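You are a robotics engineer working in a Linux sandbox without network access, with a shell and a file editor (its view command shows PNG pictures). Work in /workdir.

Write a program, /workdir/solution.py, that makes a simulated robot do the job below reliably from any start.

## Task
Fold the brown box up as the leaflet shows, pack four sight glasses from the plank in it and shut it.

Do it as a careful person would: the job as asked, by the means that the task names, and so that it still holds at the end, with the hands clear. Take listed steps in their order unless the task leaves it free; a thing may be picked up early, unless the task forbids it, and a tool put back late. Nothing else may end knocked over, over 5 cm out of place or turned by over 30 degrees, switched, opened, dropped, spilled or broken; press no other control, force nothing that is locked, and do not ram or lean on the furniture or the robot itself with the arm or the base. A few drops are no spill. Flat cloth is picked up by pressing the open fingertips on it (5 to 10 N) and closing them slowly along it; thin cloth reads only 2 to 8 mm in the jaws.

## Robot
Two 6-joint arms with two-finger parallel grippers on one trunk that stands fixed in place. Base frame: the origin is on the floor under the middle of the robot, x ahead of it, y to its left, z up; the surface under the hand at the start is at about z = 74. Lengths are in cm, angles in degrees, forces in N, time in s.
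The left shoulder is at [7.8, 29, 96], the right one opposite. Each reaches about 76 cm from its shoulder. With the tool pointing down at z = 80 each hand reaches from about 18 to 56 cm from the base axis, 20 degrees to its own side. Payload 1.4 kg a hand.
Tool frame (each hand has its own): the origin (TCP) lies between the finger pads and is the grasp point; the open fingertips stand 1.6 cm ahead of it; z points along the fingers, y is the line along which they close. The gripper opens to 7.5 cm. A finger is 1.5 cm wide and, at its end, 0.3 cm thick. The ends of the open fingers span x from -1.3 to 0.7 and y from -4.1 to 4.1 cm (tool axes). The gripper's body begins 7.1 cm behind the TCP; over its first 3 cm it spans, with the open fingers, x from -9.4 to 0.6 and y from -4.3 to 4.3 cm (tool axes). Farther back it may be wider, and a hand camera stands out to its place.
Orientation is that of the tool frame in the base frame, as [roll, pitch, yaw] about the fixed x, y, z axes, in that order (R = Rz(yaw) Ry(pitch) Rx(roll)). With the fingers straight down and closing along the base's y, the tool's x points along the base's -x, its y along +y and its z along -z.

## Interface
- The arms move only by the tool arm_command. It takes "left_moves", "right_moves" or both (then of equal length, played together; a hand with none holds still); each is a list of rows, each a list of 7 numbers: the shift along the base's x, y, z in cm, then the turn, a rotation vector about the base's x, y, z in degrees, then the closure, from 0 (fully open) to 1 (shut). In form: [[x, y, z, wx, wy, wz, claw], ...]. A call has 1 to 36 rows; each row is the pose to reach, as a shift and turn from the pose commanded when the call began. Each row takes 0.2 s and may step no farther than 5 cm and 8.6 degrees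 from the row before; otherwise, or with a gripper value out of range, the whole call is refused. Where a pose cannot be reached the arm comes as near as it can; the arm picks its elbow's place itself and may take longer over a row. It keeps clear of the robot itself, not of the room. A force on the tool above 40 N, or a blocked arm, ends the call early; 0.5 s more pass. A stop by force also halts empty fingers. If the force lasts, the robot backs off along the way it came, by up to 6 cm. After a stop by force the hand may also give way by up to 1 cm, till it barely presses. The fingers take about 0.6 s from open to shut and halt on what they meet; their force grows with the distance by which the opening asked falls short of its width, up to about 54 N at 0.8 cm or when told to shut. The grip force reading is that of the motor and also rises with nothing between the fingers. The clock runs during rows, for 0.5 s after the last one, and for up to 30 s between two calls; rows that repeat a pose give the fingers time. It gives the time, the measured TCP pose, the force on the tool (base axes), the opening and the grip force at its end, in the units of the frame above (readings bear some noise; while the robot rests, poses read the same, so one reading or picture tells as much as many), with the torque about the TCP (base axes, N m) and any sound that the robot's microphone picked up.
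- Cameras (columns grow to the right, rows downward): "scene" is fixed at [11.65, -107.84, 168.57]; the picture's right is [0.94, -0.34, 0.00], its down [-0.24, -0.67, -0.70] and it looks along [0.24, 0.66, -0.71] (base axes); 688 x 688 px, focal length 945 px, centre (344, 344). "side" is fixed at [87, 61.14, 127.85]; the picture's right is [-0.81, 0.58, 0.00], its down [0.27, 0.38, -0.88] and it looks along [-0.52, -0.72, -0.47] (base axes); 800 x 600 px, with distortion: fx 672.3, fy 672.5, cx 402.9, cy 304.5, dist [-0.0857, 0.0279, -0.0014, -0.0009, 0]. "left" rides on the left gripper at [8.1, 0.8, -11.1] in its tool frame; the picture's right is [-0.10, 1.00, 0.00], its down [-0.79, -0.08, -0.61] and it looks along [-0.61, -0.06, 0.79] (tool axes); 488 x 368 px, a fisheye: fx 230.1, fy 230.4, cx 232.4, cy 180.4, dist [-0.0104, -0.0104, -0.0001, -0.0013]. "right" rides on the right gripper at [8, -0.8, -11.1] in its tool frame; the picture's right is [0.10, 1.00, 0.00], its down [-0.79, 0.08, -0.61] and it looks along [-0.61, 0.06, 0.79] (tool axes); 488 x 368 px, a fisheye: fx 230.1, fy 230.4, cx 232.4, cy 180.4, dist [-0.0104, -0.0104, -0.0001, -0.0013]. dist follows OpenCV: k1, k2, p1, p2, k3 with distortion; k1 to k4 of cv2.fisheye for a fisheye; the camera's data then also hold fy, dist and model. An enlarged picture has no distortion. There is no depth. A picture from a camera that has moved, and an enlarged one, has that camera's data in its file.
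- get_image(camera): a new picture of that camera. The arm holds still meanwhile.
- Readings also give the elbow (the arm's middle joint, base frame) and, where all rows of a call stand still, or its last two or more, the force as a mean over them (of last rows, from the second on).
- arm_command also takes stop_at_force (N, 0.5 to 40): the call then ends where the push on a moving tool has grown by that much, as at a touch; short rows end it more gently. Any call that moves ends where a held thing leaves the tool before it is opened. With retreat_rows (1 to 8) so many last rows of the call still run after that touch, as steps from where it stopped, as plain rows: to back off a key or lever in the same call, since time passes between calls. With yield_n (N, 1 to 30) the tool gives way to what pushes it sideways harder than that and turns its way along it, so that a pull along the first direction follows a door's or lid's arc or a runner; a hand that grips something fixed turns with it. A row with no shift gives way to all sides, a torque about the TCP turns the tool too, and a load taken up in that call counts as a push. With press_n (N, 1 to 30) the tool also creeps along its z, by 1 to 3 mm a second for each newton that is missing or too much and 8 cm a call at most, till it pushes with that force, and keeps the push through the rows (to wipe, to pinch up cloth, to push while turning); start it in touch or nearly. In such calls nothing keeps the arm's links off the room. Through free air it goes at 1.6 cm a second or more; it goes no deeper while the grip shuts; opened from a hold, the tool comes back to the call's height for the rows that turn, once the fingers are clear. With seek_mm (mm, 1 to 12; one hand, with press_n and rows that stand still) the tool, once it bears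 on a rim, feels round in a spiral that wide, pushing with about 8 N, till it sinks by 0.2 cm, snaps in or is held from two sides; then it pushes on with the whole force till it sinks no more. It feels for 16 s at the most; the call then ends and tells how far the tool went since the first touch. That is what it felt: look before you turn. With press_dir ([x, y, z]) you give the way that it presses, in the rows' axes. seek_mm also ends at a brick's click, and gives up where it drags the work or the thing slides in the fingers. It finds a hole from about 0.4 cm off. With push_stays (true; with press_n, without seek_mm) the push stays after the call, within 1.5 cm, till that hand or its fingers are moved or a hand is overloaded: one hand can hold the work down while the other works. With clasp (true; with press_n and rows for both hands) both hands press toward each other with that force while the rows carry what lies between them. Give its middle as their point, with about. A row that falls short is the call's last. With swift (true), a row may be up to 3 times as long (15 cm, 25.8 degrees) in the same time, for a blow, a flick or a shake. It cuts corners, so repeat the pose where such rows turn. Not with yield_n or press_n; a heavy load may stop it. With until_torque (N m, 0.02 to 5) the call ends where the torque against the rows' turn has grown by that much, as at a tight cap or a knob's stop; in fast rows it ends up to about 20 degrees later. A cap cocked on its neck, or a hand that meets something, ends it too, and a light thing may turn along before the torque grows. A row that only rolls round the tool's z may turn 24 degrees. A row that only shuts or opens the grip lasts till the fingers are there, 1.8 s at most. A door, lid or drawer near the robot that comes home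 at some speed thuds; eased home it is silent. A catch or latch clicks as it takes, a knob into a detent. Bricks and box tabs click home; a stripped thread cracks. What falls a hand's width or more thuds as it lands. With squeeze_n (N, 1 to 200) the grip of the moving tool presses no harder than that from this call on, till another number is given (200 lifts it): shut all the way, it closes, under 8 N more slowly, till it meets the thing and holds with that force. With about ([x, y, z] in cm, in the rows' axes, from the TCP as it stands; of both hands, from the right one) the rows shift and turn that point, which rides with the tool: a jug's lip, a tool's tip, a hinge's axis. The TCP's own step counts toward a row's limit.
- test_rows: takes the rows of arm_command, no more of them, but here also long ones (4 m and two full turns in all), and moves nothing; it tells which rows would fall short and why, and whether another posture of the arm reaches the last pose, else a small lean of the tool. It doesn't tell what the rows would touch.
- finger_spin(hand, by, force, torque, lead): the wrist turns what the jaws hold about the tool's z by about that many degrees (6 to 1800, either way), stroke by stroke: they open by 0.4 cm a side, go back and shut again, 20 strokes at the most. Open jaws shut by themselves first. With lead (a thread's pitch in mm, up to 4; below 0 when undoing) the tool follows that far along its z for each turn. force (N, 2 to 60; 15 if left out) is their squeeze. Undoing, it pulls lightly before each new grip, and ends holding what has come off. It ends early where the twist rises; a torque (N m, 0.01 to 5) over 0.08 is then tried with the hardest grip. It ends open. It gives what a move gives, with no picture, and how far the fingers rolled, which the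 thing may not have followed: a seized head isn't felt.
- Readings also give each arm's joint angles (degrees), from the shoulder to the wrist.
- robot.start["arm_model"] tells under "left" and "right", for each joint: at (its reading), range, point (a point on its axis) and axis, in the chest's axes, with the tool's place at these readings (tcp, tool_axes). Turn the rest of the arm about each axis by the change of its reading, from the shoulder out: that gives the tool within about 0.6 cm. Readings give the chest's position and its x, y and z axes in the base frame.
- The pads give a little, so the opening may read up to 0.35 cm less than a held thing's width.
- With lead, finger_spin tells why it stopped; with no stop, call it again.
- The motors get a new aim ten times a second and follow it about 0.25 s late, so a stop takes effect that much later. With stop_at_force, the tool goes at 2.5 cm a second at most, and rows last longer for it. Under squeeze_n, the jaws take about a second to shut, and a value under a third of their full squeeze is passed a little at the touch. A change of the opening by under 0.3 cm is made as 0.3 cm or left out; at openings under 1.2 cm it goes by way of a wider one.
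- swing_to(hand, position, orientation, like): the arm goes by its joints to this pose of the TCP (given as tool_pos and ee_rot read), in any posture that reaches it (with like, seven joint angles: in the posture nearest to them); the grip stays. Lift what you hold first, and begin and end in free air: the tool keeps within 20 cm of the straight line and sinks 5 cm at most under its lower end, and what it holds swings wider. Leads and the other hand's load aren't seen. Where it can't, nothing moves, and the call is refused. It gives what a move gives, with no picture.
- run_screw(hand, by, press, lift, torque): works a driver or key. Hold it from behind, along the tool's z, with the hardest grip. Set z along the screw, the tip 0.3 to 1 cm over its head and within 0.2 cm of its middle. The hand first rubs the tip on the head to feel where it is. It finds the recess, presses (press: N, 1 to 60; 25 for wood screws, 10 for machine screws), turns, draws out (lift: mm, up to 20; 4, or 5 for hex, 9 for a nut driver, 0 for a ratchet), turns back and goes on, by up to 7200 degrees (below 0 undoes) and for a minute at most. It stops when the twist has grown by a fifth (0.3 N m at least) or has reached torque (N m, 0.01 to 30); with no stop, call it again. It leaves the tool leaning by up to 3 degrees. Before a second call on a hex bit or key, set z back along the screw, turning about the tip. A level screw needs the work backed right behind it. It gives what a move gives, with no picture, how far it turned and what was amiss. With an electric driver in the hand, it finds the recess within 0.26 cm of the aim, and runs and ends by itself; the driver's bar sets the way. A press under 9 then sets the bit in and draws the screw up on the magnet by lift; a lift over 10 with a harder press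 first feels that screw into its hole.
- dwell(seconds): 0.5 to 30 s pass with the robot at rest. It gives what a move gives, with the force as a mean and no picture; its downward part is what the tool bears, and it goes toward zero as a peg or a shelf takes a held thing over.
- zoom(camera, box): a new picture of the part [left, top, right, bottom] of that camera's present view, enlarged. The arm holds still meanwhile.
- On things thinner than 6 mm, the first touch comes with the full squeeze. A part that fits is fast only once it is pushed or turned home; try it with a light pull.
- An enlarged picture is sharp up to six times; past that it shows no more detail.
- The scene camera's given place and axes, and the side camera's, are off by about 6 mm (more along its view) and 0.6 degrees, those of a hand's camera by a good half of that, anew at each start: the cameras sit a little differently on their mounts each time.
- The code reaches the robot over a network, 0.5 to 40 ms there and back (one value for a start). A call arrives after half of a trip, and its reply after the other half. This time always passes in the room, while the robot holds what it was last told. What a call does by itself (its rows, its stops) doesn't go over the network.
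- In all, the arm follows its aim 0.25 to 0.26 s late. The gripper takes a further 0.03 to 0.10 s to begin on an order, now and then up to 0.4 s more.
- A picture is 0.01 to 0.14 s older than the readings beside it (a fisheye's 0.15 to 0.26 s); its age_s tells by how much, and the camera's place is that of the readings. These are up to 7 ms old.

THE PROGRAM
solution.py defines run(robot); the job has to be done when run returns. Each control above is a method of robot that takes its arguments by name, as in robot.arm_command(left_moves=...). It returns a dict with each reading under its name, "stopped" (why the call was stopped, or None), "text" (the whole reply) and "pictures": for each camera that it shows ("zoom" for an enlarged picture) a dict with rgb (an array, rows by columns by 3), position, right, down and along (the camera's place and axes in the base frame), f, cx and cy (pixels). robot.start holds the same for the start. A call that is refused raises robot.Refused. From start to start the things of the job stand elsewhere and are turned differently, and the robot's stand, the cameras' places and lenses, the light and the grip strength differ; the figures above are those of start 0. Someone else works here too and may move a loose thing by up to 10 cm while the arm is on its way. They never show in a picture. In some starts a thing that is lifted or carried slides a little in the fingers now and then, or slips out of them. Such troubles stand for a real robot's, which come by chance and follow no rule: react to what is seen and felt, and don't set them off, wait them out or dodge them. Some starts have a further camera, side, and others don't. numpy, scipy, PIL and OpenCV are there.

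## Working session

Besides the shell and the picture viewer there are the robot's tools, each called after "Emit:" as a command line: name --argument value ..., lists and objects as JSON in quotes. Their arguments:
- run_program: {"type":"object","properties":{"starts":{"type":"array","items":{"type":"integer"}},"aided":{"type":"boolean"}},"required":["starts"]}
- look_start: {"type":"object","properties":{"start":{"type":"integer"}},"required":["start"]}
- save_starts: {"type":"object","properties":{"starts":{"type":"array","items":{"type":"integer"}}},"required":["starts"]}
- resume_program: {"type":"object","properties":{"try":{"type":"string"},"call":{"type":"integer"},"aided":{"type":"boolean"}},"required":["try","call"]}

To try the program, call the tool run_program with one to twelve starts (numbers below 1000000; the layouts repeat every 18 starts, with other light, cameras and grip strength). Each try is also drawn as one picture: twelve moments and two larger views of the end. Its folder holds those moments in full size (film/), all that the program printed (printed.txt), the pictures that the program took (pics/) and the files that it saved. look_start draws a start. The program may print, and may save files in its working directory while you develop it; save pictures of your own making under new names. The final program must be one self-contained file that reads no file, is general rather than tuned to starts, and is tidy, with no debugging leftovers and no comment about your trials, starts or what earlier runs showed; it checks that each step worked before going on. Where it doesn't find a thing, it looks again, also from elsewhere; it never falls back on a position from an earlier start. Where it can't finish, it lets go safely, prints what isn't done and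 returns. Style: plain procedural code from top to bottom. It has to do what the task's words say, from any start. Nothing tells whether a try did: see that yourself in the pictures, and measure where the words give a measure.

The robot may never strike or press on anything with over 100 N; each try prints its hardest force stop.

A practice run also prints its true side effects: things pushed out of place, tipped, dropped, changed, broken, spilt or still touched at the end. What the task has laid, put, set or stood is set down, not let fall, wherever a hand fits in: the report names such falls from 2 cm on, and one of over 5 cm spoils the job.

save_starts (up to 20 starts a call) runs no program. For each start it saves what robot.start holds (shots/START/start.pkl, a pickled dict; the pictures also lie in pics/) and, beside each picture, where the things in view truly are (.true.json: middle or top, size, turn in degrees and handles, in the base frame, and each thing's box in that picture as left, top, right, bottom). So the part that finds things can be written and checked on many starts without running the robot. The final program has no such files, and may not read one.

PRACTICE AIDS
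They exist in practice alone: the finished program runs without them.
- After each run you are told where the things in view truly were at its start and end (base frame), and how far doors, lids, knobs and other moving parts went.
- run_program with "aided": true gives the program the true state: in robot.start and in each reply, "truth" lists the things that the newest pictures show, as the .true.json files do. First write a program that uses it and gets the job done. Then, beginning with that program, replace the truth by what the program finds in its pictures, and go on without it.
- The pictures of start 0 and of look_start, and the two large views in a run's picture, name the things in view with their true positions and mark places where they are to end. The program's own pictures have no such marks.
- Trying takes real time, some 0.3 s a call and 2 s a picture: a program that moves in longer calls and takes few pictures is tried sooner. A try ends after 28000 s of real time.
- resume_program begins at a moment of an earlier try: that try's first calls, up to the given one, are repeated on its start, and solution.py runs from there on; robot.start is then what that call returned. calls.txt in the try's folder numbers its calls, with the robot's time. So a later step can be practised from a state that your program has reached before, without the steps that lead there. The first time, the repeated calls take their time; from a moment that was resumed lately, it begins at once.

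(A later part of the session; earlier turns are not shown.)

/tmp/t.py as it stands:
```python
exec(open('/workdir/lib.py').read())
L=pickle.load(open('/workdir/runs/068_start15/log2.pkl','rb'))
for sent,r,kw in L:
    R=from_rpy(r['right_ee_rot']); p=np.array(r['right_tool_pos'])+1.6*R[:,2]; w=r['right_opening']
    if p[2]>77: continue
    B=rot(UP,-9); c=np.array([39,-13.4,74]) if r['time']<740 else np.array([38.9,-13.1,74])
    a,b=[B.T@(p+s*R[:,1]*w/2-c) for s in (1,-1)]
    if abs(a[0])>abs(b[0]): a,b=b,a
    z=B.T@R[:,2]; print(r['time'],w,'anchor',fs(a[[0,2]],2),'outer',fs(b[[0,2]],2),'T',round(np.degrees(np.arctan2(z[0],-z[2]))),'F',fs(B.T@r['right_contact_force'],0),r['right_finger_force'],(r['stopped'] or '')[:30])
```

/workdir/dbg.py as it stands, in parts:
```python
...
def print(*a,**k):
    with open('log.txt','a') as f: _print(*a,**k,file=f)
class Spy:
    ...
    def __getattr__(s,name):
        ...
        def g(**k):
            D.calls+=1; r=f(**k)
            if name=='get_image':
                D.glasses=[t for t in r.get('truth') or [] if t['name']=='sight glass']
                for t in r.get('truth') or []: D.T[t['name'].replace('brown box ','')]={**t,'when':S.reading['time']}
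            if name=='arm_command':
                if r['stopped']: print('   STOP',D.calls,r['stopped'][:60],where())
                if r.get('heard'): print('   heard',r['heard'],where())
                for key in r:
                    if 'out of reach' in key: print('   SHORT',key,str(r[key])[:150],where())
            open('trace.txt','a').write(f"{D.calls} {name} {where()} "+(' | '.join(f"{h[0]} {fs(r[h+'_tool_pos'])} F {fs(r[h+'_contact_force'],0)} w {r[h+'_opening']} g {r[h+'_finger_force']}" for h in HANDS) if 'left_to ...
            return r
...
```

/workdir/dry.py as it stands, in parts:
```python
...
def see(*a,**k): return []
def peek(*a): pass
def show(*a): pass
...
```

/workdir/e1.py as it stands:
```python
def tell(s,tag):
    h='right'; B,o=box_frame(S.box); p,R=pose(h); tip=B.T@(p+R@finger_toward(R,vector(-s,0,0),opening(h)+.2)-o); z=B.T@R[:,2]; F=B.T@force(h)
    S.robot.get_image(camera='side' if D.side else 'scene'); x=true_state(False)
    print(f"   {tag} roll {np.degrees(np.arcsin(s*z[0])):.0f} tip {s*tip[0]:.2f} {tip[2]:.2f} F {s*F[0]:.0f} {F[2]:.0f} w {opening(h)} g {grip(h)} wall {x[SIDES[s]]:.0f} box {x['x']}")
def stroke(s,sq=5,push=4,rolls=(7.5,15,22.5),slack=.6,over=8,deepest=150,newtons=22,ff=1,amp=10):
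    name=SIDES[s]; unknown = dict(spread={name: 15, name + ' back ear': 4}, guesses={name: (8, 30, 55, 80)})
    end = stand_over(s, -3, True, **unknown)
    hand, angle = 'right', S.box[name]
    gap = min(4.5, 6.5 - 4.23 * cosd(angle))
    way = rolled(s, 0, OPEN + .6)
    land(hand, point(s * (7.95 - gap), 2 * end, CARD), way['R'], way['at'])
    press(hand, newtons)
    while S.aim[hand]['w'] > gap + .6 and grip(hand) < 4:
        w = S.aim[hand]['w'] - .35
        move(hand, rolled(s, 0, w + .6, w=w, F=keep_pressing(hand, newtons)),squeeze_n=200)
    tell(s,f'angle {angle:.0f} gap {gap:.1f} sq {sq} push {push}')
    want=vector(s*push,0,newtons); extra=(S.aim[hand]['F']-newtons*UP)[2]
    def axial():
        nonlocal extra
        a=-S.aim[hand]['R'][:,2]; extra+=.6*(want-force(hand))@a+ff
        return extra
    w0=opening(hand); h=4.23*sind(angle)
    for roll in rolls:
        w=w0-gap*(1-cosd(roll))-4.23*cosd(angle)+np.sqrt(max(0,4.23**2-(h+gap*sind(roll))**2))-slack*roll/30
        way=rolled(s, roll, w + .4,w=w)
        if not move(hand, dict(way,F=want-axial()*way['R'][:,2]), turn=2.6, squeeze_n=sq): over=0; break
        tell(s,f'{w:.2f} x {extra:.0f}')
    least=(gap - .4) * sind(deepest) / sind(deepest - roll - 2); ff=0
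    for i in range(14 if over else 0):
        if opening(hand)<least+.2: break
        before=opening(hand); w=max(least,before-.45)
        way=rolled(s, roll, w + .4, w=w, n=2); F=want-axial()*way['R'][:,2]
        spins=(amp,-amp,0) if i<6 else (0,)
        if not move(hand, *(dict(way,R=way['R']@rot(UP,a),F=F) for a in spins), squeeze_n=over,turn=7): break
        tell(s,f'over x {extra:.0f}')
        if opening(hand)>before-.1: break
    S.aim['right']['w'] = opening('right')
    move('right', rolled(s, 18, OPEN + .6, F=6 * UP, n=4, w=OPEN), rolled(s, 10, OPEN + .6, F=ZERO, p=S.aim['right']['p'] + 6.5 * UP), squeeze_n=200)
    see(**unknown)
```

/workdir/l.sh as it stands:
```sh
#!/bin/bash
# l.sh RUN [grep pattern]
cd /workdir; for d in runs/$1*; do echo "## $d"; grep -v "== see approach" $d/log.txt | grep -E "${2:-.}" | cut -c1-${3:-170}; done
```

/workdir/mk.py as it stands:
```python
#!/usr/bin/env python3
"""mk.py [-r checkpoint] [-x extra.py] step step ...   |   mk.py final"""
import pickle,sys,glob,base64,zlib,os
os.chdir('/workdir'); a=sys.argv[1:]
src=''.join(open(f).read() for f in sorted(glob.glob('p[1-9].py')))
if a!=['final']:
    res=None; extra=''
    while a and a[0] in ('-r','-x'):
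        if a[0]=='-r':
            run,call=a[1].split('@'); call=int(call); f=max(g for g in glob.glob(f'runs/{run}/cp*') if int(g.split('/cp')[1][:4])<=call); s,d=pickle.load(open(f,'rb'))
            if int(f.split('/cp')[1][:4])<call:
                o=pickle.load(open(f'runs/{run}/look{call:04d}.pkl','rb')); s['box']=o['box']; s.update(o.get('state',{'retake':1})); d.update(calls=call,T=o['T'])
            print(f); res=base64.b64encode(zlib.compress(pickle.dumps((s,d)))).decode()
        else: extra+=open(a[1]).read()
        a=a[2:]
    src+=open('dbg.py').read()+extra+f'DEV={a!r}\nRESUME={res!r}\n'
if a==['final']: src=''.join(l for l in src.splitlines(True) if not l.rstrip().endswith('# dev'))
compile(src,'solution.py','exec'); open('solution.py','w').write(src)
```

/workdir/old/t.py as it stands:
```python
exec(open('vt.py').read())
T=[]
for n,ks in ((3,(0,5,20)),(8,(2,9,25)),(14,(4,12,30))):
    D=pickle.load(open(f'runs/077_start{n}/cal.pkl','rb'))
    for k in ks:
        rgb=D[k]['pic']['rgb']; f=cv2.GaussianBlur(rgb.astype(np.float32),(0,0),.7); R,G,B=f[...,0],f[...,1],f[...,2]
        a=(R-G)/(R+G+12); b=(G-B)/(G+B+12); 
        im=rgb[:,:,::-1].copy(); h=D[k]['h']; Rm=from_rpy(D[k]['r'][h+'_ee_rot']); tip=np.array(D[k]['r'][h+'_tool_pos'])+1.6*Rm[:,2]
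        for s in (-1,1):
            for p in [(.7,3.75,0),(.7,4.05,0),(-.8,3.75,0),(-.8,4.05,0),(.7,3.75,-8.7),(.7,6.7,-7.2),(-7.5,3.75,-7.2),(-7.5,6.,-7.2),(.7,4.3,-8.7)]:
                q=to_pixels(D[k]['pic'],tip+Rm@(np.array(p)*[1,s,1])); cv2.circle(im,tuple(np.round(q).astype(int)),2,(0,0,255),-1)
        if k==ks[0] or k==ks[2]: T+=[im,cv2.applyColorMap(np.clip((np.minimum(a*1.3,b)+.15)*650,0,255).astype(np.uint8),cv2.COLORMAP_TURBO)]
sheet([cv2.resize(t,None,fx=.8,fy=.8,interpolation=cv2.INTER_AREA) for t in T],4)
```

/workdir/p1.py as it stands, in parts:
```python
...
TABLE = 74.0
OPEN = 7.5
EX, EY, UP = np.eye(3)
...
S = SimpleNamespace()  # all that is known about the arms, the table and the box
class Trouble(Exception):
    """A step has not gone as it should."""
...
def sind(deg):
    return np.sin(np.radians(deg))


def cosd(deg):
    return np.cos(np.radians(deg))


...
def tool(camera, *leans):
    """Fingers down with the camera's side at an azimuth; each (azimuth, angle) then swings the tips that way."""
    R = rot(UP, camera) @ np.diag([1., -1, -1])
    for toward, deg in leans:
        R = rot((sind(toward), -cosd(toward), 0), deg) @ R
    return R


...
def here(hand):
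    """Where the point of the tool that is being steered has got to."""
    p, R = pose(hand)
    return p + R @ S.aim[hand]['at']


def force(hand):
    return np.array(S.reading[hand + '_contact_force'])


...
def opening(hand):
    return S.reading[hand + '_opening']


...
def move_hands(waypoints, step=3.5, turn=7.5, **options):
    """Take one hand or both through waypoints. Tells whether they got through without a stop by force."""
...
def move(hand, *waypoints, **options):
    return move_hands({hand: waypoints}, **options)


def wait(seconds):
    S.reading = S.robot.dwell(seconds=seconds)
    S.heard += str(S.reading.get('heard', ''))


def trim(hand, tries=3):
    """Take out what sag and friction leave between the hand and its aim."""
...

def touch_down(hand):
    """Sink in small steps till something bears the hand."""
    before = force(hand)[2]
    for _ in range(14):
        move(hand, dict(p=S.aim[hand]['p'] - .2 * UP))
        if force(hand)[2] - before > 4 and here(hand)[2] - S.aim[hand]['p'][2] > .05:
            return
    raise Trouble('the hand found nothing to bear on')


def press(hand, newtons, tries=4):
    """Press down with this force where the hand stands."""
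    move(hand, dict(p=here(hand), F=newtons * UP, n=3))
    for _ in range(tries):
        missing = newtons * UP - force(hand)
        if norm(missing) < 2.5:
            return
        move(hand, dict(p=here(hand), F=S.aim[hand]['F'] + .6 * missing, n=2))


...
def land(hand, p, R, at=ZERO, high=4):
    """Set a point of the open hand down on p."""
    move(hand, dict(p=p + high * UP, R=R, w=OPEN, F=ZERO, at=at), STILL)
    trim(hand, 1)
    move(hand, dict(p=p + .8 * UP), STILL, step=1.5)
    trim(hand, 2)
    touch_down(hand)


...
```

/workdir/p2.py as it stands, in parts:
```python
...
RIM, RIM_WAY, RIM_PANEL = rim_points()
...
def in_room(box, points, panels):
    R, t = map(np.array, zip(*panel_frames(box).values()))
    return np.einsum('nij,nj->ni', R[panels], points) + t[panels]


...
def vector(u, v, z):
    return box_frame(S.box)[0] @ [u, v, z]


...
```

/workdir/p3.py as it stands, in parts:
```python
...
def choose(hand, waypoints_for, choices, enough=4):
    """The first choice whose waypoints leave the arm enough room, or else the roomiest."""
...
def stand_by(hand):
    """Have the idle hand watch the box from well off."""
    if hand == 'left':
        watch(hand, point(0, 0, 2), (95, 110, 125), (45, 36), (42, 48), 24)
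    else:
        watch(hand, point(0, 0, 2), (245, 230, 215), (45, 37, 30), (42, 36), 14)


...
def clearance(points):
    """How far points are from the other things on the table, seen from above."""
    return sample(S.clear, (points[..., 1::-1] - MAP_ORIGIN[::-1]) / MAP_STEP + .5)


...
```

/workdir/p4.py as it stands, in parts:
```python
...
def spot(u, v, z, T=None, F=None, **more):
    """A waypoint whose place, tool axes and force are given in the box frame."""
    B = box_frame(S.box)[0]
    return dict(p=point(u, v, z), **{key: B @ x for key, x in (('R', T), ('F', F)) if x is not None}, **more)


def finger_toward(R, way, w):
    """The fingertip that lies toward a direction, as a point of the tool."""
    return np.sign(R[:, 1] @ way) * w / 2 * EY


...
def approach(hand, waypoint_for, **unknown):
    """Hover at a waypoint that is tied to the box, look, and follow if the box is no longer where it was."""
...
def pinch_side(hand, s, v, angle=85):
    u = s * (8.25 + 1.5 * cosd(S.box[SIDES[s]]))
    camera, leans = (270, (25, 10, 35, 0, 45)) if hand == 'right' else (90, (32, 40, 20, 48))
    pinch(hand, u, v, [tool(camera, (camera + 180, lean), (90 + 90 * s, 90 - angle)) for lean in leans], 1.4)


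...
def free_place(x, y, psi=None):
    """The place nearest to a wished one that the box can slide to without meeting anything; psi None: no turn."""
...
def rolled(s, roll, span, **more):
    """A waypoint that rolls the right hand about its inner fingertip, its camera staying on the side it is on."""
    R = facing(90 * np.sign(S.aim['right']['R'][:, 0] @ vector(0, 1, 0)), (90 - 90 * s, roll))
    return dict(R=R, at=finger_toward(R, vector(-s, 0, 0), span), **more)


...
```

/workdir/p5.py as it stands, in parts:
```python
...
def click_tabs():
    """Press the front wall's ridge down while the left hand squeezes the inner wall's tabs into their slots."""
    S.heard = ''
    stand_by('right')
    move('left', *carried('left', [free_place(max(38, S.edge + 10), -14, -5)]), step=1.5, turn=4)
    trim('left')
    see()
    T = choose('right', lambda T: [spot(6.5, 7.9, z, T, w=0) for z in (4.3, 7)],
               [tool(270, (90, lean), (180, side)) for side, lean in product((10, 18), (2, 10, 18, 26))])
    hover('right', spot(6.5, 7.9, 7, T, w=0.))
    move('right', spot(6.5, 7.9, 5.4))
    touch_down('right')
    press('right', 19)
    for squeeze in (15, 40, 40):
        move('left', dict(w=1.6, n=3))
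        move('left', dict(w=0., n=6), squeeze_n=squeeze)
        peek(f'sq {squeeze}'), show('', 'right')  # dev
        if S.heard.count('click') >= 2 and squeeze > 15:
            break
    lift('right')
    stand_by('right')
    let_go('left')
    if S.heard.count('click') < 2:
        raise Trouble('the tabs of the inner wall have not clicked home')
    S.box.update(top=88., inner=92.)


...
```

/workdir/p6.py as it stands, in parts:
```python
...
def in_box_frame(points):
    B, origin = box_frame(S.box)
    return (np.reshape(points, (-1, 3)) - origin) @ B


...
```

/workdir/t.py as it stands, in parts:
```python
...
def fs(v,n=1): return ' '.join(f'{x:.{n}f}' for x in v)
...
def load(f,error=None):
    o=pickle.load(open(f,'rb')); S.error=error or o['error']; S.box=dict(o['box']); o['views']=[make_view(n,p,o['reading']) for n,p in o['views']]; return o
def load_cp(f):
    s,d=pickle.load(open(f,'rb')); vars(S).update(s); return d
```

View /workdir/view/a.png

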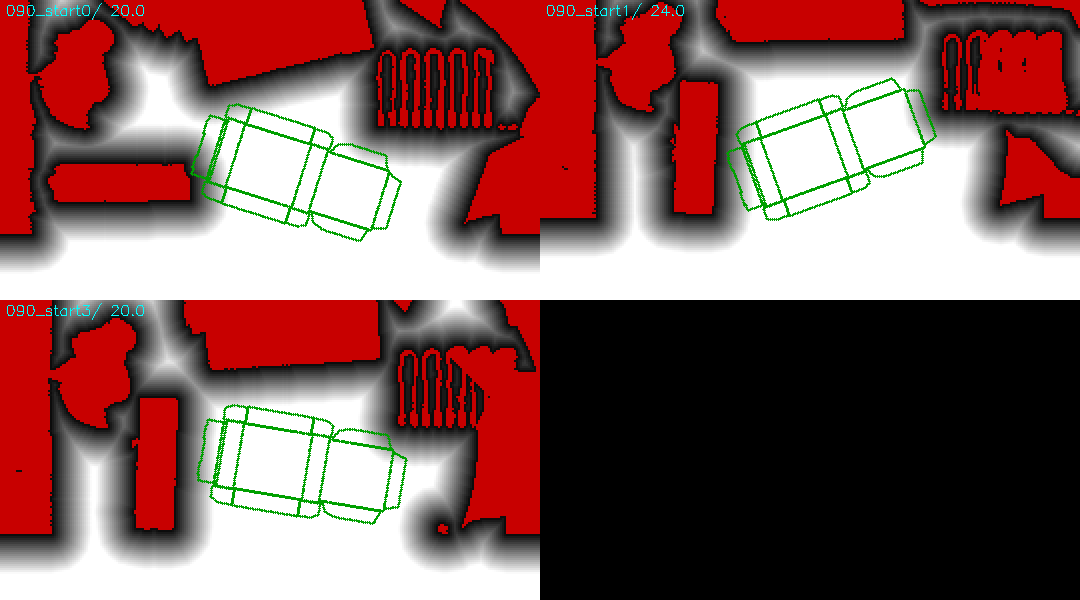

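```bash
cd /workdir; cat > /tmp/y.py <<'E'
exec(open('/workdir/t.py').read()); exec(open('/workdir/p4.py').read())
load_cp('runs/090_start0/cp0042_calibrate.pkl')
for c in (330,360,388,427,455):
    o=load(f'runs/090_start0/look{c:04d}.pkl'); print(c,fs([S.box[k] for k in ('x','y','psi')]),free_place(39,-18),free_place(45,-18), clearance(in_room(S.box,RIM,RIM_PANEL)).min())
E
python3 /tmp/y.py
```

```text
330 35.8 -19.1 -6.3 {'x': np.float64(38.0), 'y': np.float64(-19.0), 'psi': np.float64(-6.334305833184757)} {'x': np.float64(35.825126013562304), 'y': np.float64(-19.069454910823474), 'psi': np.float64(-6.334305833184757)} 3.015625
360 33.1 -19.2 -4.3 {'x': np.float64(33.059476605115705), 'y': np.float64(-19.161417506485176), 'psi': np.float64(-4.340399221360001)} {'x': np.float64(33.059476605115705), 'y': np.float64(-19.161417506485176), 'psi': np.float64(-4.340399221360001)} 3.3965359
388 31.2 -19.2 -3.0 {'x': np.float64(31.155034729262855), 'y': np.float64(-19.222257791918203), 'psi': np.float64(-2.974530975450225)} {'x': np.float64(31.155034729262855), 'y': np.float64(-19.222257791918203), 'psi': np.float64(-2.974530975450225)} 3.7842546
427 28.4 -19.3 -0.3 {'x': np.float64(28.37279987039661), 'y': np.float64(-19.343934080426838), 'psi': np.float64(-0.3134109794753305)} {'x': np.float64(28.37279987039661), 'y': np.float64(-19.343934080426838), 'psi': np.float64(-0.3134109794753305)} 3.859375
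455 26.9 -19.5 1.0 {'x': np.float64(26.869312543399566), 'y': np.float64(-19.517256551658352), 'psi': np.float64(1.008366730875788)} {'x': np.float64(26.869312543399566), 'y': np.float64(-19.517256551658352), 'psi': np.float64(1.008366730875788)} 3.921875
```

```bash
cd /workdir; python3 - <<'E'
s=open('e1.py').read()
a=s.index("    w0=opening(hand)"); b=s.index("    S.aim['right']['w'] = opening('right')")
s=s[:a]+'''    for roll,sq in ((8,8),(16,6),(22,4),(27,3),(31,3),(35,3)):
        w=opening(hand)-slack
        way=rolled(s, roll, opening(hand) + .15,w=w)
        if not move(hand, dict(way,F=want-axial()*way['R'][:,2]), turn=2.2, squeeze_n=sq): over=0; break
        tell(s,f'x {extra:.0f}')
    least=(gap - .4) * sind(deepest) / sind(deepest - roll - 2); ff=0
    for i in range(14 if over else 0):
        if opening(hand)<least+.2: break
        before=opening(hand); w=max(least,before-.45)
        way=rolled(s, roll, w + .4, w=w, n=2); F=want-axial()*way['R'][:,2]
        if not move(hand, dict(way,F=F), squeeze_n=over if i<3 else 30): break
        tell(s,f'over x {extra:.0f}')
        if opening(hand)>before-.2: break
'''+s[b:]
open('e1.py','w').write(s)
E
./mk.py -r 090_start0@303 -x e1.py "stroke(1,push=4,slack=.5,over=0,ff=1.5)" "stroke(1,push=4,slack=.5,over=5,ff=1.5)"
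```

```text
runs/090_start0/cp0042_calibrate.pkl
```

Emit:
resume_program --try "090_start0" --call 303 --aided true

```text
start 0: the program ran to its end; ended at 394 s after 77 calls; force stops 0; side effects: none; picture: runs/095_start0/film.png
truly, at the start (base frame, cm): brown box middle [38.5, -18.0, 74.1], turned 163.0 degrees; sight glass middle [34.0, 21.6, 75.8], turned 170.0 degrees; brown box inside top [38.5, -18.2, 74.3], turned 163.0 degrees; sight glass middle [34.0, 13.6, 75.8], turned 130.0 degrees; sight glass middle [33.9, 29.6, 75.8], turned -150.0 degrees; sight glass middle [34.0, 5.6, 75.8], turned 90.0 degrees; brown box right side middle [28.7, -14.9, 74.1], turned to 0.0 degrees (shut 90.0, open 0.0); brown box right front ear middle [32.0, -4.4, 74.1], turned to -0.0 degrees (shut 90.0, open 0.0); plank middle [34.0, 17.6, 74.4], turned 0.0 degrees; brown box front wall middle [41.8, -7.7, 74.1], turned to -0.0 degrees (shut 90.0, open 0.0); brown box wall top middle [42.5, -5.3, 74.1], turned to -0.0 degrees (shut 90.0, open 0.0); brown box inner wall middle [43.3, -3.0, 74.1], turned to 0.0 degrees (shut 90.0, open 0.0); brown box right back ear middle [25.5, -25.2, 74.1], turned to 0.0 degrees (shut 90.0, open 0.0); brown box back wall middle [35.3, -28.3, 74.1], turned to -0.0 degrees (shut 90.0, open 0.0); brown box left side middle [48.4, -21.1, 74.1], turned to 0.0 degrees (shut 90.0, open 0.0); brown box left front ear middle [51.7, -10.6, 74.1], turned to -0.0 degrees (shut 90.0, open 0.0)
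truly, at the end (base frame, cm): brown box middle [35.5, -19.8, 74.1], turned 173.0 degrees; sight glass middle [34.0, 21.6, 75.8], turned 170.0 degrees; brown box inside top [35.5, -20.0, 74.3], turned 173.0 degrees; sight glass middle [34.0, 13.6, 75.8], turned 130.0 degrees; sight glass middle [33.9, 29.6, 75.8], turned -150.0 degrees; sight glass middle [34.0, 5.6, 75.8], turned 90.0 degrees; brown box left side middle [45.5, -21.0, 75.1], turned to 24.7 degrees (shut 90.0, open 0.0); brown box left back ear middle [44.1, -31.6, 75.3], turned to 6.2 degrees (shut 90.0, open 0.0); brown box left front ear middle [46.8, -10.0, 75.1], turned to 0.8 degrees (shut 90.0, open 0.0); brown box back wall middle [34.2, -30.5, 74.2], turned to 0.1 degrees (shut 90.0, open 0.0); brown box front wall middle [36.7, -9.0, 74.2], turned to 0.6 degrees (shut 90.0, open 0.0); brown box right side middle [26.9, -18.8, 76.3], turned to 78.4 degrees (shut 90.0, open 0.0); brown box wall top middle [37.0, -6.6, 74.2], turned to -0.1 degrees (shut 90.0, open 0.0); brown box left lid wing middle [42.3, -42.1, 74.2], turned to 0.3 degrees (shut 90.0, open 0.0); brown box right back ear middle [25.9, -29.5, 76.3], turned to 4.5 degrees (shut 90.0, open 0.0); brown box inner wall middle [37.3, -4.1, 74.2], turned to -0.0 degrees (shut 90.0, open 0.0)
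truly, parts that move: brown box right side turns from 90 (shut) to 0 (open) degrees: 0 at the start, 0 to 78.5 on the way, 78.4 at the end; brown box right front ear turns from 90 (shut) to 0 (open) degrees: -0 at the start, -0 to -0 on the way, -0 at the end; brown box front wall turns from 90 (shut) to 0 (open) degrees: -0 at the start, -0 to 0.6 on the way, 0.6 at the end; brown box wall top turns from 90 (shut) to 0 (open) degrees: -0 at the start, -0.1 to -0 on the way, -0.1 at the end; brown box inner wall turns from 90 (shut) to 0 (open) degrees: 0 at the start, 0 to 0 on the way, -0 at the end; brown box right back ear turns from 90 (shut) to 0 (open) degrees: 0 at the start, 0 to 4.5 on the way, 4.5 at the end; brown box back wall turns from 90 (shut) to 0 (open) degrees: -0 at the start, -0 to 0.3 on the way, 0.1 at the end; brown box left side turns from 90 (shut) to 0 (open) degrees: 0 at the start, 0 to 51.8 on the way, 24.7 at the end
```

```bash
cd /workdir; ./l.sh 095
```

```text
## runs/095_start0
   angle 12 gap 2.4 sq 5 push 4 roll 0 tip 5.87 0.16 F 1 22 w 6.34 g 12.8 wall 12 box 38.1
   x 0 roll 8 tip 5.76 0.07 F 3 20 w 6.05 g 5.9 wall 24 box 38.0
   x 3 roll 16 tip 5.75 0.03 F 3 18 w 5.61 g 2.4 wall 34 box 37.9
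   x 6 roll 22 tip 5.87 -0.01 F 3 19 w 5.28 g 3.7 wall 40 box 37.8
   x 9 roll 28 tip 6.06 -0.05 F 2 18 w 4.93 g 6.3 wall 45 box 37.7
   x 12 roll 32 tip 6.04 -0.05 F 4 15 w 4.86 g 2.8 wall 50 box 37.7
   x 17 roll 36 tip 6.04 -0.01 F 5 11 w 4.49 g 3.7 wall 49 box 37.1
== see stroke:1715 #339 t362 box 37.1 -19.9 -8 (e 0.15 0.66 0.2) F 23(15) N 78(84)
-- stroke(1,push=4,slack=.5,over=0,ff=1.5) done #339 t362 cpu 2
   angle 20 gap 2.5 sq 5 push 4 roll 0 tip 5.78 0.16 F 0 22 w 6.25 g 7.2 wall 23 box 37.2
   x 2 roll 8 tip 5.76 0.09 F 1 23 w 5.79 g 3.7 wall 35 box 37.1
   x 3 roll 16 tip 5.78 0.04 F 2 18 w 5.39 g 0.1 wall 43 box 36.9
   x 7 roll 22 tip 5.99 -0.01 F 3 18 w 4.8 g 4.6 wall 48 box 36.6
   x 10 roll 28 tip 6.01 0.04 F 6 10 w 4.31 g 1.2 wall 48 box 36.0
   x 18 roll 32 tip 6.11 0.00 F 4 15 w 3.87 g 12.5 wall 47 box 35.5
   x 23 roll 36 tip 6.07 0.05 F 5 12 w 3.81 g 4.1 wall 52 box 35.5
   over x 29 roll 36 tip 6.07 0.03 F 5 14 w 3.81 g 3.4 wall 52 box 35.5
== see stroke:1715 #380 t394 box 35.5 -19.8 -7 (e 0.07 0.66 0.2) F 25(14) N 78(84)
-- stroke(1,push=4,slack=.5,over=5,ff=1.5) done #380 t394 cpu 2
```

```bash
cd /workdir; python3 - <<'E'
s=open('e1.py').read()
a=s.index("    want=vector"); b=s.index("    S.aim['right']['w'] = opening('right')")
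s=s[:a]+'''    want=vector(s*push,0,newtons); extra=0
    def deeper():
        nonlocal extra
        a=S.aim[hand]['R'][:,2]; d=.02*(force(hand)-want)@a+ff; extra+=d
        return S.aim[hand]['p']+d*a
    S.aim[hand]['w']=0.
    for roll in rolls:
        if not move(hand, rolled(s, roll, opening(hand) + .1,F=want,p=deeper()), turn=3, squeeze_n=sq): over=0; break
        tell(s,f'x {extra:.2f}')
    least=(gap - .4) * sind(deepest) / sind(deepest - roll - 2); ff=0
    for i in range(14 if over else 0):
        if opening(hand)<least+.2: break
        before=opening(hand); w=max(least,before-.45); S.aim[hand]['w']=before
        if not move(hand, rolled(s, roll, w + .4, w=w, n=2,p=deeper()), squeeze_n=over if i<2 else 30): break
        tell(s,f'over x {extra:.2f}')
        if opening(hand)>before-.2: break
'''+s[b:]
s=s.replace("rolls=(7.5,15,22.5)","rolls=(9,17,24,30,36)")
open('e1.py','w').write(s)
E
./mk.py -r 090_start0@303 -x e1.py "stroke(1,push=4,sq=7,over=0,ff=.06)" "stroke(1,push=4,sq=7,over=12,ff=.06)"
```

```text
runs/090_start0/cp0042_calibrate.pkl
```

Emit:
resume_program --try "090_start0" --call 303 --aided true

```text
start 0: the program ran to its end; ended at 398 s after 76 calls; force stops 1, the hardest at 40 N; side effects: none; picture: runs/096_start0/film.png
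truly, at the start (base frame, cm): brown box middle [38.5, -18.0, 74.1], turned 163.0 degrees; sight glass middle [34.0, 21.6, 75.8], turned 170.0 degrees; brown box inside top [38.5, -18.2, 74.3], turned 163.0 degrees; sight glass middle [34.0, 13.6, 75.8], turned 130.0 degrees; sight glass middle [33.9, 29.6, 75.8], turned -150.0 degrees; sight glass middle [34.0, 5.6, 75.8], turned 90.0 degrees; brown box right side middle [28.7, -14.9, 74.1], turned to 0.0 degrees (shut 90.0, open 0.0); brown box right front ear middle [32.0, -4.4, 74.1], turned to -0.0 degrees (shut 90.0, open 0.0); plank middle [34.0, 17.6, 74.4], turned 0.0 degrees; brown box front wall middle [41.8, -7.7, 74.1], turned to -0.0 degrees (shut 90.0, open 0.0); brown box wall top middle [42.5, -5.3, 74.1], turned to -0.0 degrees (shut 90.0, open 0.0); brown box inner wall middle [43.3, -3.0, 74.1], turned to 0.0 degrees (shut 90.0, open 0.0); brown box right back ear middle [25.5, -25.2, 74.1], turned to 0.0 degrees (shut 90.0, open 0.0); brown box back wall middle [35.3, -28.3, 74.1], turned to -0.0 degrees (shut 90.0, open 0.0); brown box left side middle [48.4, -21.1, 74.1], turned to 0.0 degrees (shut 90.0, open 0.0); brown box left front ear middle [51.7, -10.6, 74.1], turned to -0.0 degrees (shut 90.0, open 0.0)
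truly, at the end (base frame, cm): brown box middle [36.8, -19.8, 74.1], turned 172.0 degrees; sight glass middle [34.0, 21.6, 75.8], turned 170.0 degrees; brown box inside top [36.8, -19.9, 74.3], turned 172.0 degrees; sight glass middle [34.0, 13.6, 75.8], turned 130.0 degrees; sight glass middle [33.9, 29.6, 75.8], turned -150.0 degrees; sight glass middle [34.0, 5.6, 75.8], turned 90.0 degrees; brown box left side middle [46.8, -21.1, 75.1], turned to 25.1 degrees (shut 90.0, open 0.0); brown box left back ear middle [45.3, -31.7, 75.3], turned to 6.2 degrees (shut 90.0, open 0.0); brown box left front ear middle [48.3, -10.2, 75.1], turned to 0.7 degrees (shut 90.0, open 0.0); brown box back wall middle [35.4, -30.5, 74.2], turned to 0.2 degrees (shut 90.0, open 0.0); brown box front wall middle [38.3, -9.0, 74.2], turned to 0.5 degrees (shut 90.0, open 0.0); brown box wall top middle [38.6, -6.6, 74.2], turned to -0.1 degrees (shut 90.0, open 0.0); brown box right side middle [28.3, -18.6, 76.3], turned to 78.4 degrees (shut 90.0, open 0.0); brown box left lid wing middle [43.2, -42.2, 74.2], turned to 0.3 degrees (shut 90.0, open 0.0); brown box inner wall middle [38.9, -4.1, 74.2], turned to -0.0 degrees (shut 90.0, open 0.0); brown box right back ear middle [27.1, -29.3, 76.3], turned to 4.5 degrees (shut 90.0, open 0.0)
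truly, parts that move: brown box right side turns from 90 (shut) to 0 (open) degrees: 0 at the start, 0 to 78.5 on the way, 78.4 at the end; brown box right front ear turns from 90 (shut) to 0 (open) degrees: -0 at the start, -0 to -0 on the way, -0 at the end; brown box front wall turns from 90 (shut) to 0 (open) degrees: -0 at the start, -0 to 0.5 on the way, 0.5 at the end; brown box wall top turns from 90 (shut) to 0 (open) degrees: -0 at the start, -0.1 to -0 on the way, -0.1 at the end; brown box inner wall turns from 90 (shut) to 0 (open) degrees: 0 at the start, 0 to 0 on the way, -0 at the end; brown box right back ear turns from 90 (shut) to 0 (open) degrees: 0 at the start, 0 to 4.5 on the way, 4.5 at the end; brown box back wall turns from 90 (shut) to 0 (open) degrees: -0 at the start, -0 to 0.3 on the way, 0.2 at the end; brown box left side turns from 90 (shut) to 0 (open) degrees: 0 at the start, 0 to 56.4 on the way, 25.1 at the end
```

```bash
cd /workdir; ./l.sh 096
```

```text
## runs/096_start0
   angle 12 gap 2.4 sq 7 push 4 roll 0 tip 5.67 0.11 F 3 23 w 6.34 g 11.8 wall 12 box 38.1
   x 0.03 roll 9 tip 5.57 0.03 F 3 22 w 6.01 g 3.3 wall 26 box 38.0
   x 0.08 roll 18 tip 5.84 -0.02 F 1 21 w 5.37 g 6.9 wall 36 box 37.8
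   STOP 330 stopped in row 2 (right hand): the force on the tool passed  stroke:1702
== see stroke:1713 #334 t359 box 37.2 -19.8 -8 (e 0.09 0.54 0.1) F 18(15) N 78(84)
-- stroke(1,push=4,sq=7,over=0,ff=.06) done #334 t359 cpu 2
   angle 18 gap 2.5 sq 7 push 4 roll 0 tip 7.18 0.18 F 1 21 w 4.86 g 7.8 wall 19 box 37.2
   x 0.08 roll 9 tip 7.25 0.20 F 3 16 w 4.55 g 8.3 wall 30 box 37.2
   x 0.25 roll 17 tip 7.03 0.09 F 4 16 w 4.49 g 4.1 wall 39 box 37.2
   x 0.43 roll 24 tip 7.13 -0.01 F 3 19 w 4.18 g 6.5 wall 45 box 37.1
   x 0.54 roll 30 tip 7.28 -0.00 F 5 18 w 3.78 g 21.0 wall 50 box 36.8
   x 0.68 roll 36 tip 7.24 -0.08 F 2 19 w 3.78 g 6.3 wall 56 box 36.8
   over x 0.71 roll 37 tip 7.27 -0.08 F -1 23 w 3.78 g 10.7 wall 56 box 36.8
== see stroke:1713 #379 t398 box 36.8 -19.8 -8 (e 0.13 0.91 0.2) F 25(14) N 78(84)
-- stroke(1,push=4,sq=7,over=12,ff=.06) done #379 t398 cpu 2
```

```bash
cd /workdir; grep -v get_image runs/096_start0/trace.txt | sed -n '22,48p' | sed -E 's/raise_side_walls:[0-9]+ raise_wall:[0-9]+ //; s/ l [-0-9. ]+F [-0-9 ]+w [0-9.]+ g [0-9.]+ \|//; s/arm_command //' | cut -c1-120
```

```text
330 stroke:1702 r 45.7 -23.8 75.9 F -2 -0 4 w 4.6 g 0.1
331 stroke:1712 r 47.6 -23.9 81.6 F 0 0 -1 w 7.48 g 0.1
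332 dwell stroke:1713 see:1662 see:668 look:1657 look:528 wait:311 r 46.8 -24.0 81.8 F -3 0 -1 w 7.48 g 0.1
335 stroke:1685 stand_over:1094 approach:972 hover:752 go:746 r 43.5 -24.8 82.1 F 4 1 -2 w 7.48 g 0.0
336 stroke:1685 stand_over:1094 approach:972 hover:754 trim:322 r 44.3 -25.0 82.8 F 1 0 -2 w 7.48 g 0.1
337 stroke:1685 stand_over:1094 approach:972 hover:754 trim:322 r 44.4 -24.8 82.9 F 3 1 -0 w 7.48 g 0.0
338 stroke:1685 stand_over:1094 approach:972 hover:754 trim:322 r 44.2 -24.9 82.9 F 3 1 0 w 7.48 g 0.0
339 dwell stroke:1685 stand_over:1094 approach:973 see:1662 see:668 look:1657 look:528 wait:311 r 44.2 -24.9 82.9 F 2 1 
342 stroke:1689 land:352 r 45.7 -23.9 80.1 F -3 -0 1 w 7.48 g 0.1
343 stroke:1689 land:353 trim:322 r 46.1 -23.9 79.8 F -3 -1 0 w 7.48 g 0.0
344 stroke:1689 land:354 r 46.6 -23.7 76.7 F -0 0 1 w 7.48 g 0.2
345 stroke:1689 land:355 trim:322 r 45.7 -23.9 76.2 F 2 1 -1 w 7.48 g 0.1
346 stroke:1689 land:355 trim:322 r 45.9 -23.8 76.5 F -0 0 -3 w 7.48 g 0.0
347 stroke:1689 land:356 touch_down:329 r 46.3 -23.8 76.6 F -2 -0 0 w 7.48 g 0.0
348 stroke:1689 land:356 touch_down:329 r 46.3 -23.8 76.6 F -2 -0 0 w 7.48 g 0.2
349 stroke:1689 land:356 touch_down:329 r 46.3 -23.8 76.6 F 0 1 2 w 7.48 g 0.1
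350 stroke:1690 press:337 r 47.7 -23.4 76.0 F -4 -1 3 w 7.5 g 0.7
351 stroke:1690 press:342 r 47.7 -23.3 75.7 F -2 -0 20 w 7.48 g 0.8
352 stroke:1690 press:342 r 47.6 -23.3 75.7 F 3 1 24 w 7.48 g 0.0
353 stroke:1690 press:342 r 47.7 -23.3 75.7 F 1 1 25 w 7.48 g 0.1
354 stroke:1690 press:342 r 47.7 -23.3 75.7 F -3 -0 22 w 7.5 g 1.0
355 stroke:1693 r 47.5 -23.2 75.7 F 1 0 22 w 7.11 g 0.0
356 stroke:1693 r 47.4 -23.2 75.7 F 2 1 24 w 6.8 g 0.0
357 stroke:1693 r 47.2 -23.2 75.7 F -3 1 21 w 6.4 g 0.4
358 stroke:1693 r 47.0 -23.2 75.7 F 0 0 22 w 6.12 g 0.1
359 stroke:1693 r 46.8 -23.1 75.7 F 2 0 23 w 5.72 g 0.4
360 stroke:1693 r 46.6 -23.1 75.7 F -2 -0 22 w 5.43 g 0.6
```

```bash
cd /workdir
python3 - <<'E'
s=open('p1.py').read()
a=s.index("def touch_down"); b=s.index("def press(")
s=s[:a]+'''def touch_down(hand, height):
    """Sink in small steps till something of about this height bears the hand."""
    before = force(hand)[2]
    for _ in range(14):
        move(hand, dict(p=S.aim[hand]['p'] - .2 * UP))
        z = here(hand)[2]
        if force(hand)[2] - before > (4 if z < height + .3 else 9) and z - S.aim[hand]['p'][2] > .05:
            return
    raise Trouble('the hand found nothing to bear on')


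'''+s[b:]
s=s.replace("    trim(hand, 2)\n    touch_down(hand)","    trim(hand, 2)\n    touch_down(hand, p[2])")
open('p1.py','w').write(s)
s=open('p4.py').read()
s=s.replace("    touch_down('right')\n","    touch_down('right', TABLE + 4.6)\n")
open('p4.py','w').write(s)
s=open('dry.py').read()
s=s.replace("def touch_down(hand):","def touch_down(hand,z):")
open('dry.py','w').write(s)
E
cat > e2.py <<'E'
def sweep(push=11,hold=True):
    hand='right'; unknown = dict(spread={'far': 15, 'far back ear': 4}, guesses={'far': (8, 30, 55, 80)})
    if hold: stand_by('right'); pinch_side('left', -1, 6)
    def waypoint(T,u,z,Fu=0,Fz=0,**more):
        return spot(u,-2,z,T,(Fu,0,Fz),w=OPEN,at=finger_toward(T,EX,OPEN),**more)
    T=choose(hand,lambda T:[waypoint(T,u,z) for u,z in ((13.5,0),(13.5,7),(5,2))],[tool(270,(90,lean),(180,side)) for side in (5,0) for lean in (0,10,20,30)])
    approach(hand,lambda:waypoint(T,13.5,7),**unknown)
    a0=S.box['far']; edge=8.25+4.23*cosd(a0)
    way=waypoint(T,edge+1,0); land(hand,way['p'],way['R'],way['at'])
    def both(ways,**k):
        ok=move_hands({hand:[w for w in ways],'left':[dict(F=-(w['F']@vector(1,0,0))*vector(1,0,0),n=w['n']) for w in ways]},**k)
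        peek(''); show('',hand); show('','left'); return ok
    z0=in_box_frame(here(hand))[0,2]
    both([waypoint(T,edge,z0,0,2,n=3),waypoint(T,edge,z0,push,2,n=5)])
    top=max(4.23*(sind(60)-sind(a0)),.5)
    both([waypoint(T,8.25+4.23*cosd(a),z0+min(top,4.23*(sind(a)-sind(a0))),push*f,n=3) for a,f in ((a0+15,1),(max(45,a0+20),.85),(max(60,a0+25),.7))])
    both([waypoint(T,8.5,2.8,4,0,n=4)])
    both([waypoint(T,6.6,2.7,3,2,n=4),waypoint(T,5.6,2.1,3,4,n=3)])
    wait(5); peek('held')
    both([waypoint(T,8,2.8,0,0,n=3),waypoint(T,11,4,0,0,n=3),waypoint(T,11,8,0,0,n=3)])
    see(**unknown)
E
./mk.py -r 090_start0@303 -x e2.py "sweep()"
```

```text
runs/090_start0/cp0042_calibrate.pkl
```

Emit:
resume_program --try "090_start0" --call 303 --aided true

```text
start 0: the program ran to its end; ended at 381 s after 39 calls; force stops 0; side effects: sg box right side is still touched; picture: runs/097_start0/film.png
truly, at the start (base frame, cm): brown box middle [38.5, -18.0, 74.1], turned 163.0 degrees; sight glass middle [34.0, 21.6, 75.8], turned 170.0 degrees; brown box inside top [38.5, -18.2, 74.3], turned 163.0 degrees; sight glass middle [34.0, 13.6, 75.8], turned 130.0 degrees; sight glass middle [33.9, 29.6, 75.8], turned -150.0 degrees; sight glass middle [34.0, 5.6, 75.8], turned 90.0 degrees; brown box right side middle [28.7, -14.9, 74.1], turned to 0.0 degrees (shut 90.0, open 0.0); brown box right front ear middle [32.0, -4.4, 74.1], turned to -0.0 degrees (shut 90.0, open 0.0); plank middle [34.0, 17.6, 74.4], turned 0.0 degrees; brown box front wall middle [41.8, -7.7, 74.1], turned to -0.0 degrees (shut 90.0, open 0.0); brown box wall top middle [42.5, -5.3, 74.1], turned to -0.0 degrees (shut 90.0, open 0.0); brown box inner wall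 middle [43.3, -3.0, 74.1], turned to 0.0 degrees (shut 90.0, open 0.0); brown box right back ear middle [25.5, -25.2, 74.1], turned to 0.0 degrees (shut 90.0, open 0.0); brown box back wall middle [35.3, -28.3, 74.1], turned to -0.0 degrees (shut 90.0, open 0.0); brown box left side middle [48.4, -21.1, 74.1], turned to 0.0 degrees (shut 90.0, open 0.0); brown box left front ear middle [51.7, -10.6, 74.1], turned to -0.0 degrees (shut 90.0, open 0.0)
truly, at the end (base frame, cm): brown box middle [36.9, -19.7, 74.3], turned 172.0 degrees; sight glass middle [34.0, 21.6, 75.8], turned 170.0 degrees; brown box inside top [36.9, -19.9, 74.4], turned 172.0 degrees; sight glass middle [34.0, 13.6, 75.8], turned 130.0 degrees; sight glass middle [33.9, 29.6, 75.8], turned -150.0 degrees; sight glass middle [34.0, 5.6, 75.8], turned 90.0 degrees; brown box right front ear middle [30.3, -7.6, 76.5], turned to -0.9 degrees (shut 90.0, open 0.0); brown box right side middle [28.7, -18.5, 76.5], turned to 86.0 degrees (shut 90.0, open 0.0); brown box left side middle [47.1, -21.3, 74.6], turned to 11.5 degrees (shut 90.0, open 0.0); brown box front wall middle [38.5, -9.0, 74.3], turned to 0.5 degrees (shut 90.0, open 0.0); brown box wall top middle [38.8, -6.6, 74.3], turned to -0.1 degrees (shut 90.0, open 0.0); brown box left back ear middle [45.4, -31.9, 74.9], turned to 6.2 degrees (shut 90.0, open 0.0); brown box inner wall middle [39.2, -4.1, 74.3], turned to -0.0 degrees (shut 90.0, open 0.0); brown box back wall middle [35.3, -30.5, 74.3], turned to -0.3 degrees (shut 90.0, open 0.0); brown box left front ear middle [48.7, -10.3, 74.6], turned to 0.7 degrees (shut 90.0, open 0.0); brown box right back ear middle [27.3, -29.2, 76.6], turned to 4.5 degrees (shut 90.0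, open 0.0)
truly, parts that move: brown box right side turns from 90 (shut) to 0 (open) degrees: 0 at the start, 0 to 92.1 on the way, 86 at the end; brown box right front ear turns from 90 (shut) to 0 (open) degrees: -0 at the start, -1 to -0 on the way, -0.9 at the end; brown box front wall turns from 90 (shut) to 0 (open) degrees: -0 at the start, -0 to 0.7 on the way, 0.5 at the end; brown box wall top turns from 90 (shut) to 0 (open) degrees: -0 at the start, -0.1 to -0 on the way, -0.1 at the end; brown box inner wall turns from 90 (shut) to 0 (open) degrees: 0 at the start, 0 to 0 on the way, -0 at the end; brown box right back ear turns from 90 (shut) to 0 (open) degrees: 0 at the start, 0 to 4.5 on the way, 4.5 at the end; brown box back wall turns from 90 (shut) to 0 (open) degrees: -0 at the start, -0.3 to 1.3 on the way, -0.3 at the end; brown box left side turns from 90 (shut) to 0 (open) degrees: 0 at the start, 0 to 20.8 on the way, 11.5 at the end
```

```bash
cd /workdir; ./l.sh 097
```

```text
## runs/097_start0
  pinch l -8.19 6.06 1.44 |e 0.2 0.1 0.0 |r 0 -0 1 |F 2 -2 0 | 0.22 53.0
==  #329 t366 box 38.8 -20.0 -9 tilt 1 N 81
   r 12.62 -1.97 0.15 |e 0.2 0.0 -0.2 |r 0 -0 -0 |F 9 0 4 | 7.5 0.7
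   l -6.86 6.18 1.77 |e 1.7 0.3 0.4 |r 0 -4 0 |F -7 3 -1 | 0.22 52.6
==  #331 t368 box 37.0 -19.9 -11 tilt 5 F 18 N 91
   r 10.80 -2.48 2.76 |e 0.4 -0.5 -0.6 |r -1 -0 0 |F 10 -1 0 | 7.5 1.7
   l -8.36 6.30 1.48 |e 0.2 0.4 0.1 |r 0 -0 -1 |F -4 -0 2 | 0.22 52.7
==  #333 t369 box 36.3 -19.9 -11 tilt 4
   r 10.21 -2.57 2.55 |e 1.7 -0.6 -0.2 |r -1 -3 0 |F 9 -2 -1 | 7.5 1.1
   l -9.05 6.25 1.44 |e -0.5 0.3 0.0 |r 0 1 -1 |F -5 1 2 | 0.22 53.4
==  #335 t371 box 35.3 -19.8 -12 tilt 3 F 21
   r 9.08 -2.76 2.10 |e 3.5 -0.8 0.0 |r -2 -7 0 |F 11 -3 -1 | 7.5 1.0
   l -9.92 6.34 1.42 |e -1.4 0.4 0.0 |r 0 3 -2 |F -7 2 5 | 0.22 53.2
== held #337 t377 box 35.1 -19.8 -12 tilt 3
==  #339 t379 box 36.9 -19.7 -8 tilt 1 F 12 N 86
   r 10.82 -1.98 7.47 |e -0.2 0.0 -0.5 |r 0 1 0 |F 0 1 -1 | 7.48 0.1
   l -9.01 6.05 1.60 |e -0.5 0.1 0.2 |r 0 1 0 |F -3 2 0 | 0.22 52.9
== see sweep:1700 #342 t380 box 36.9 -19.7 -8 tilt 1
-- sweep() done #342 t380 cpu 3
```

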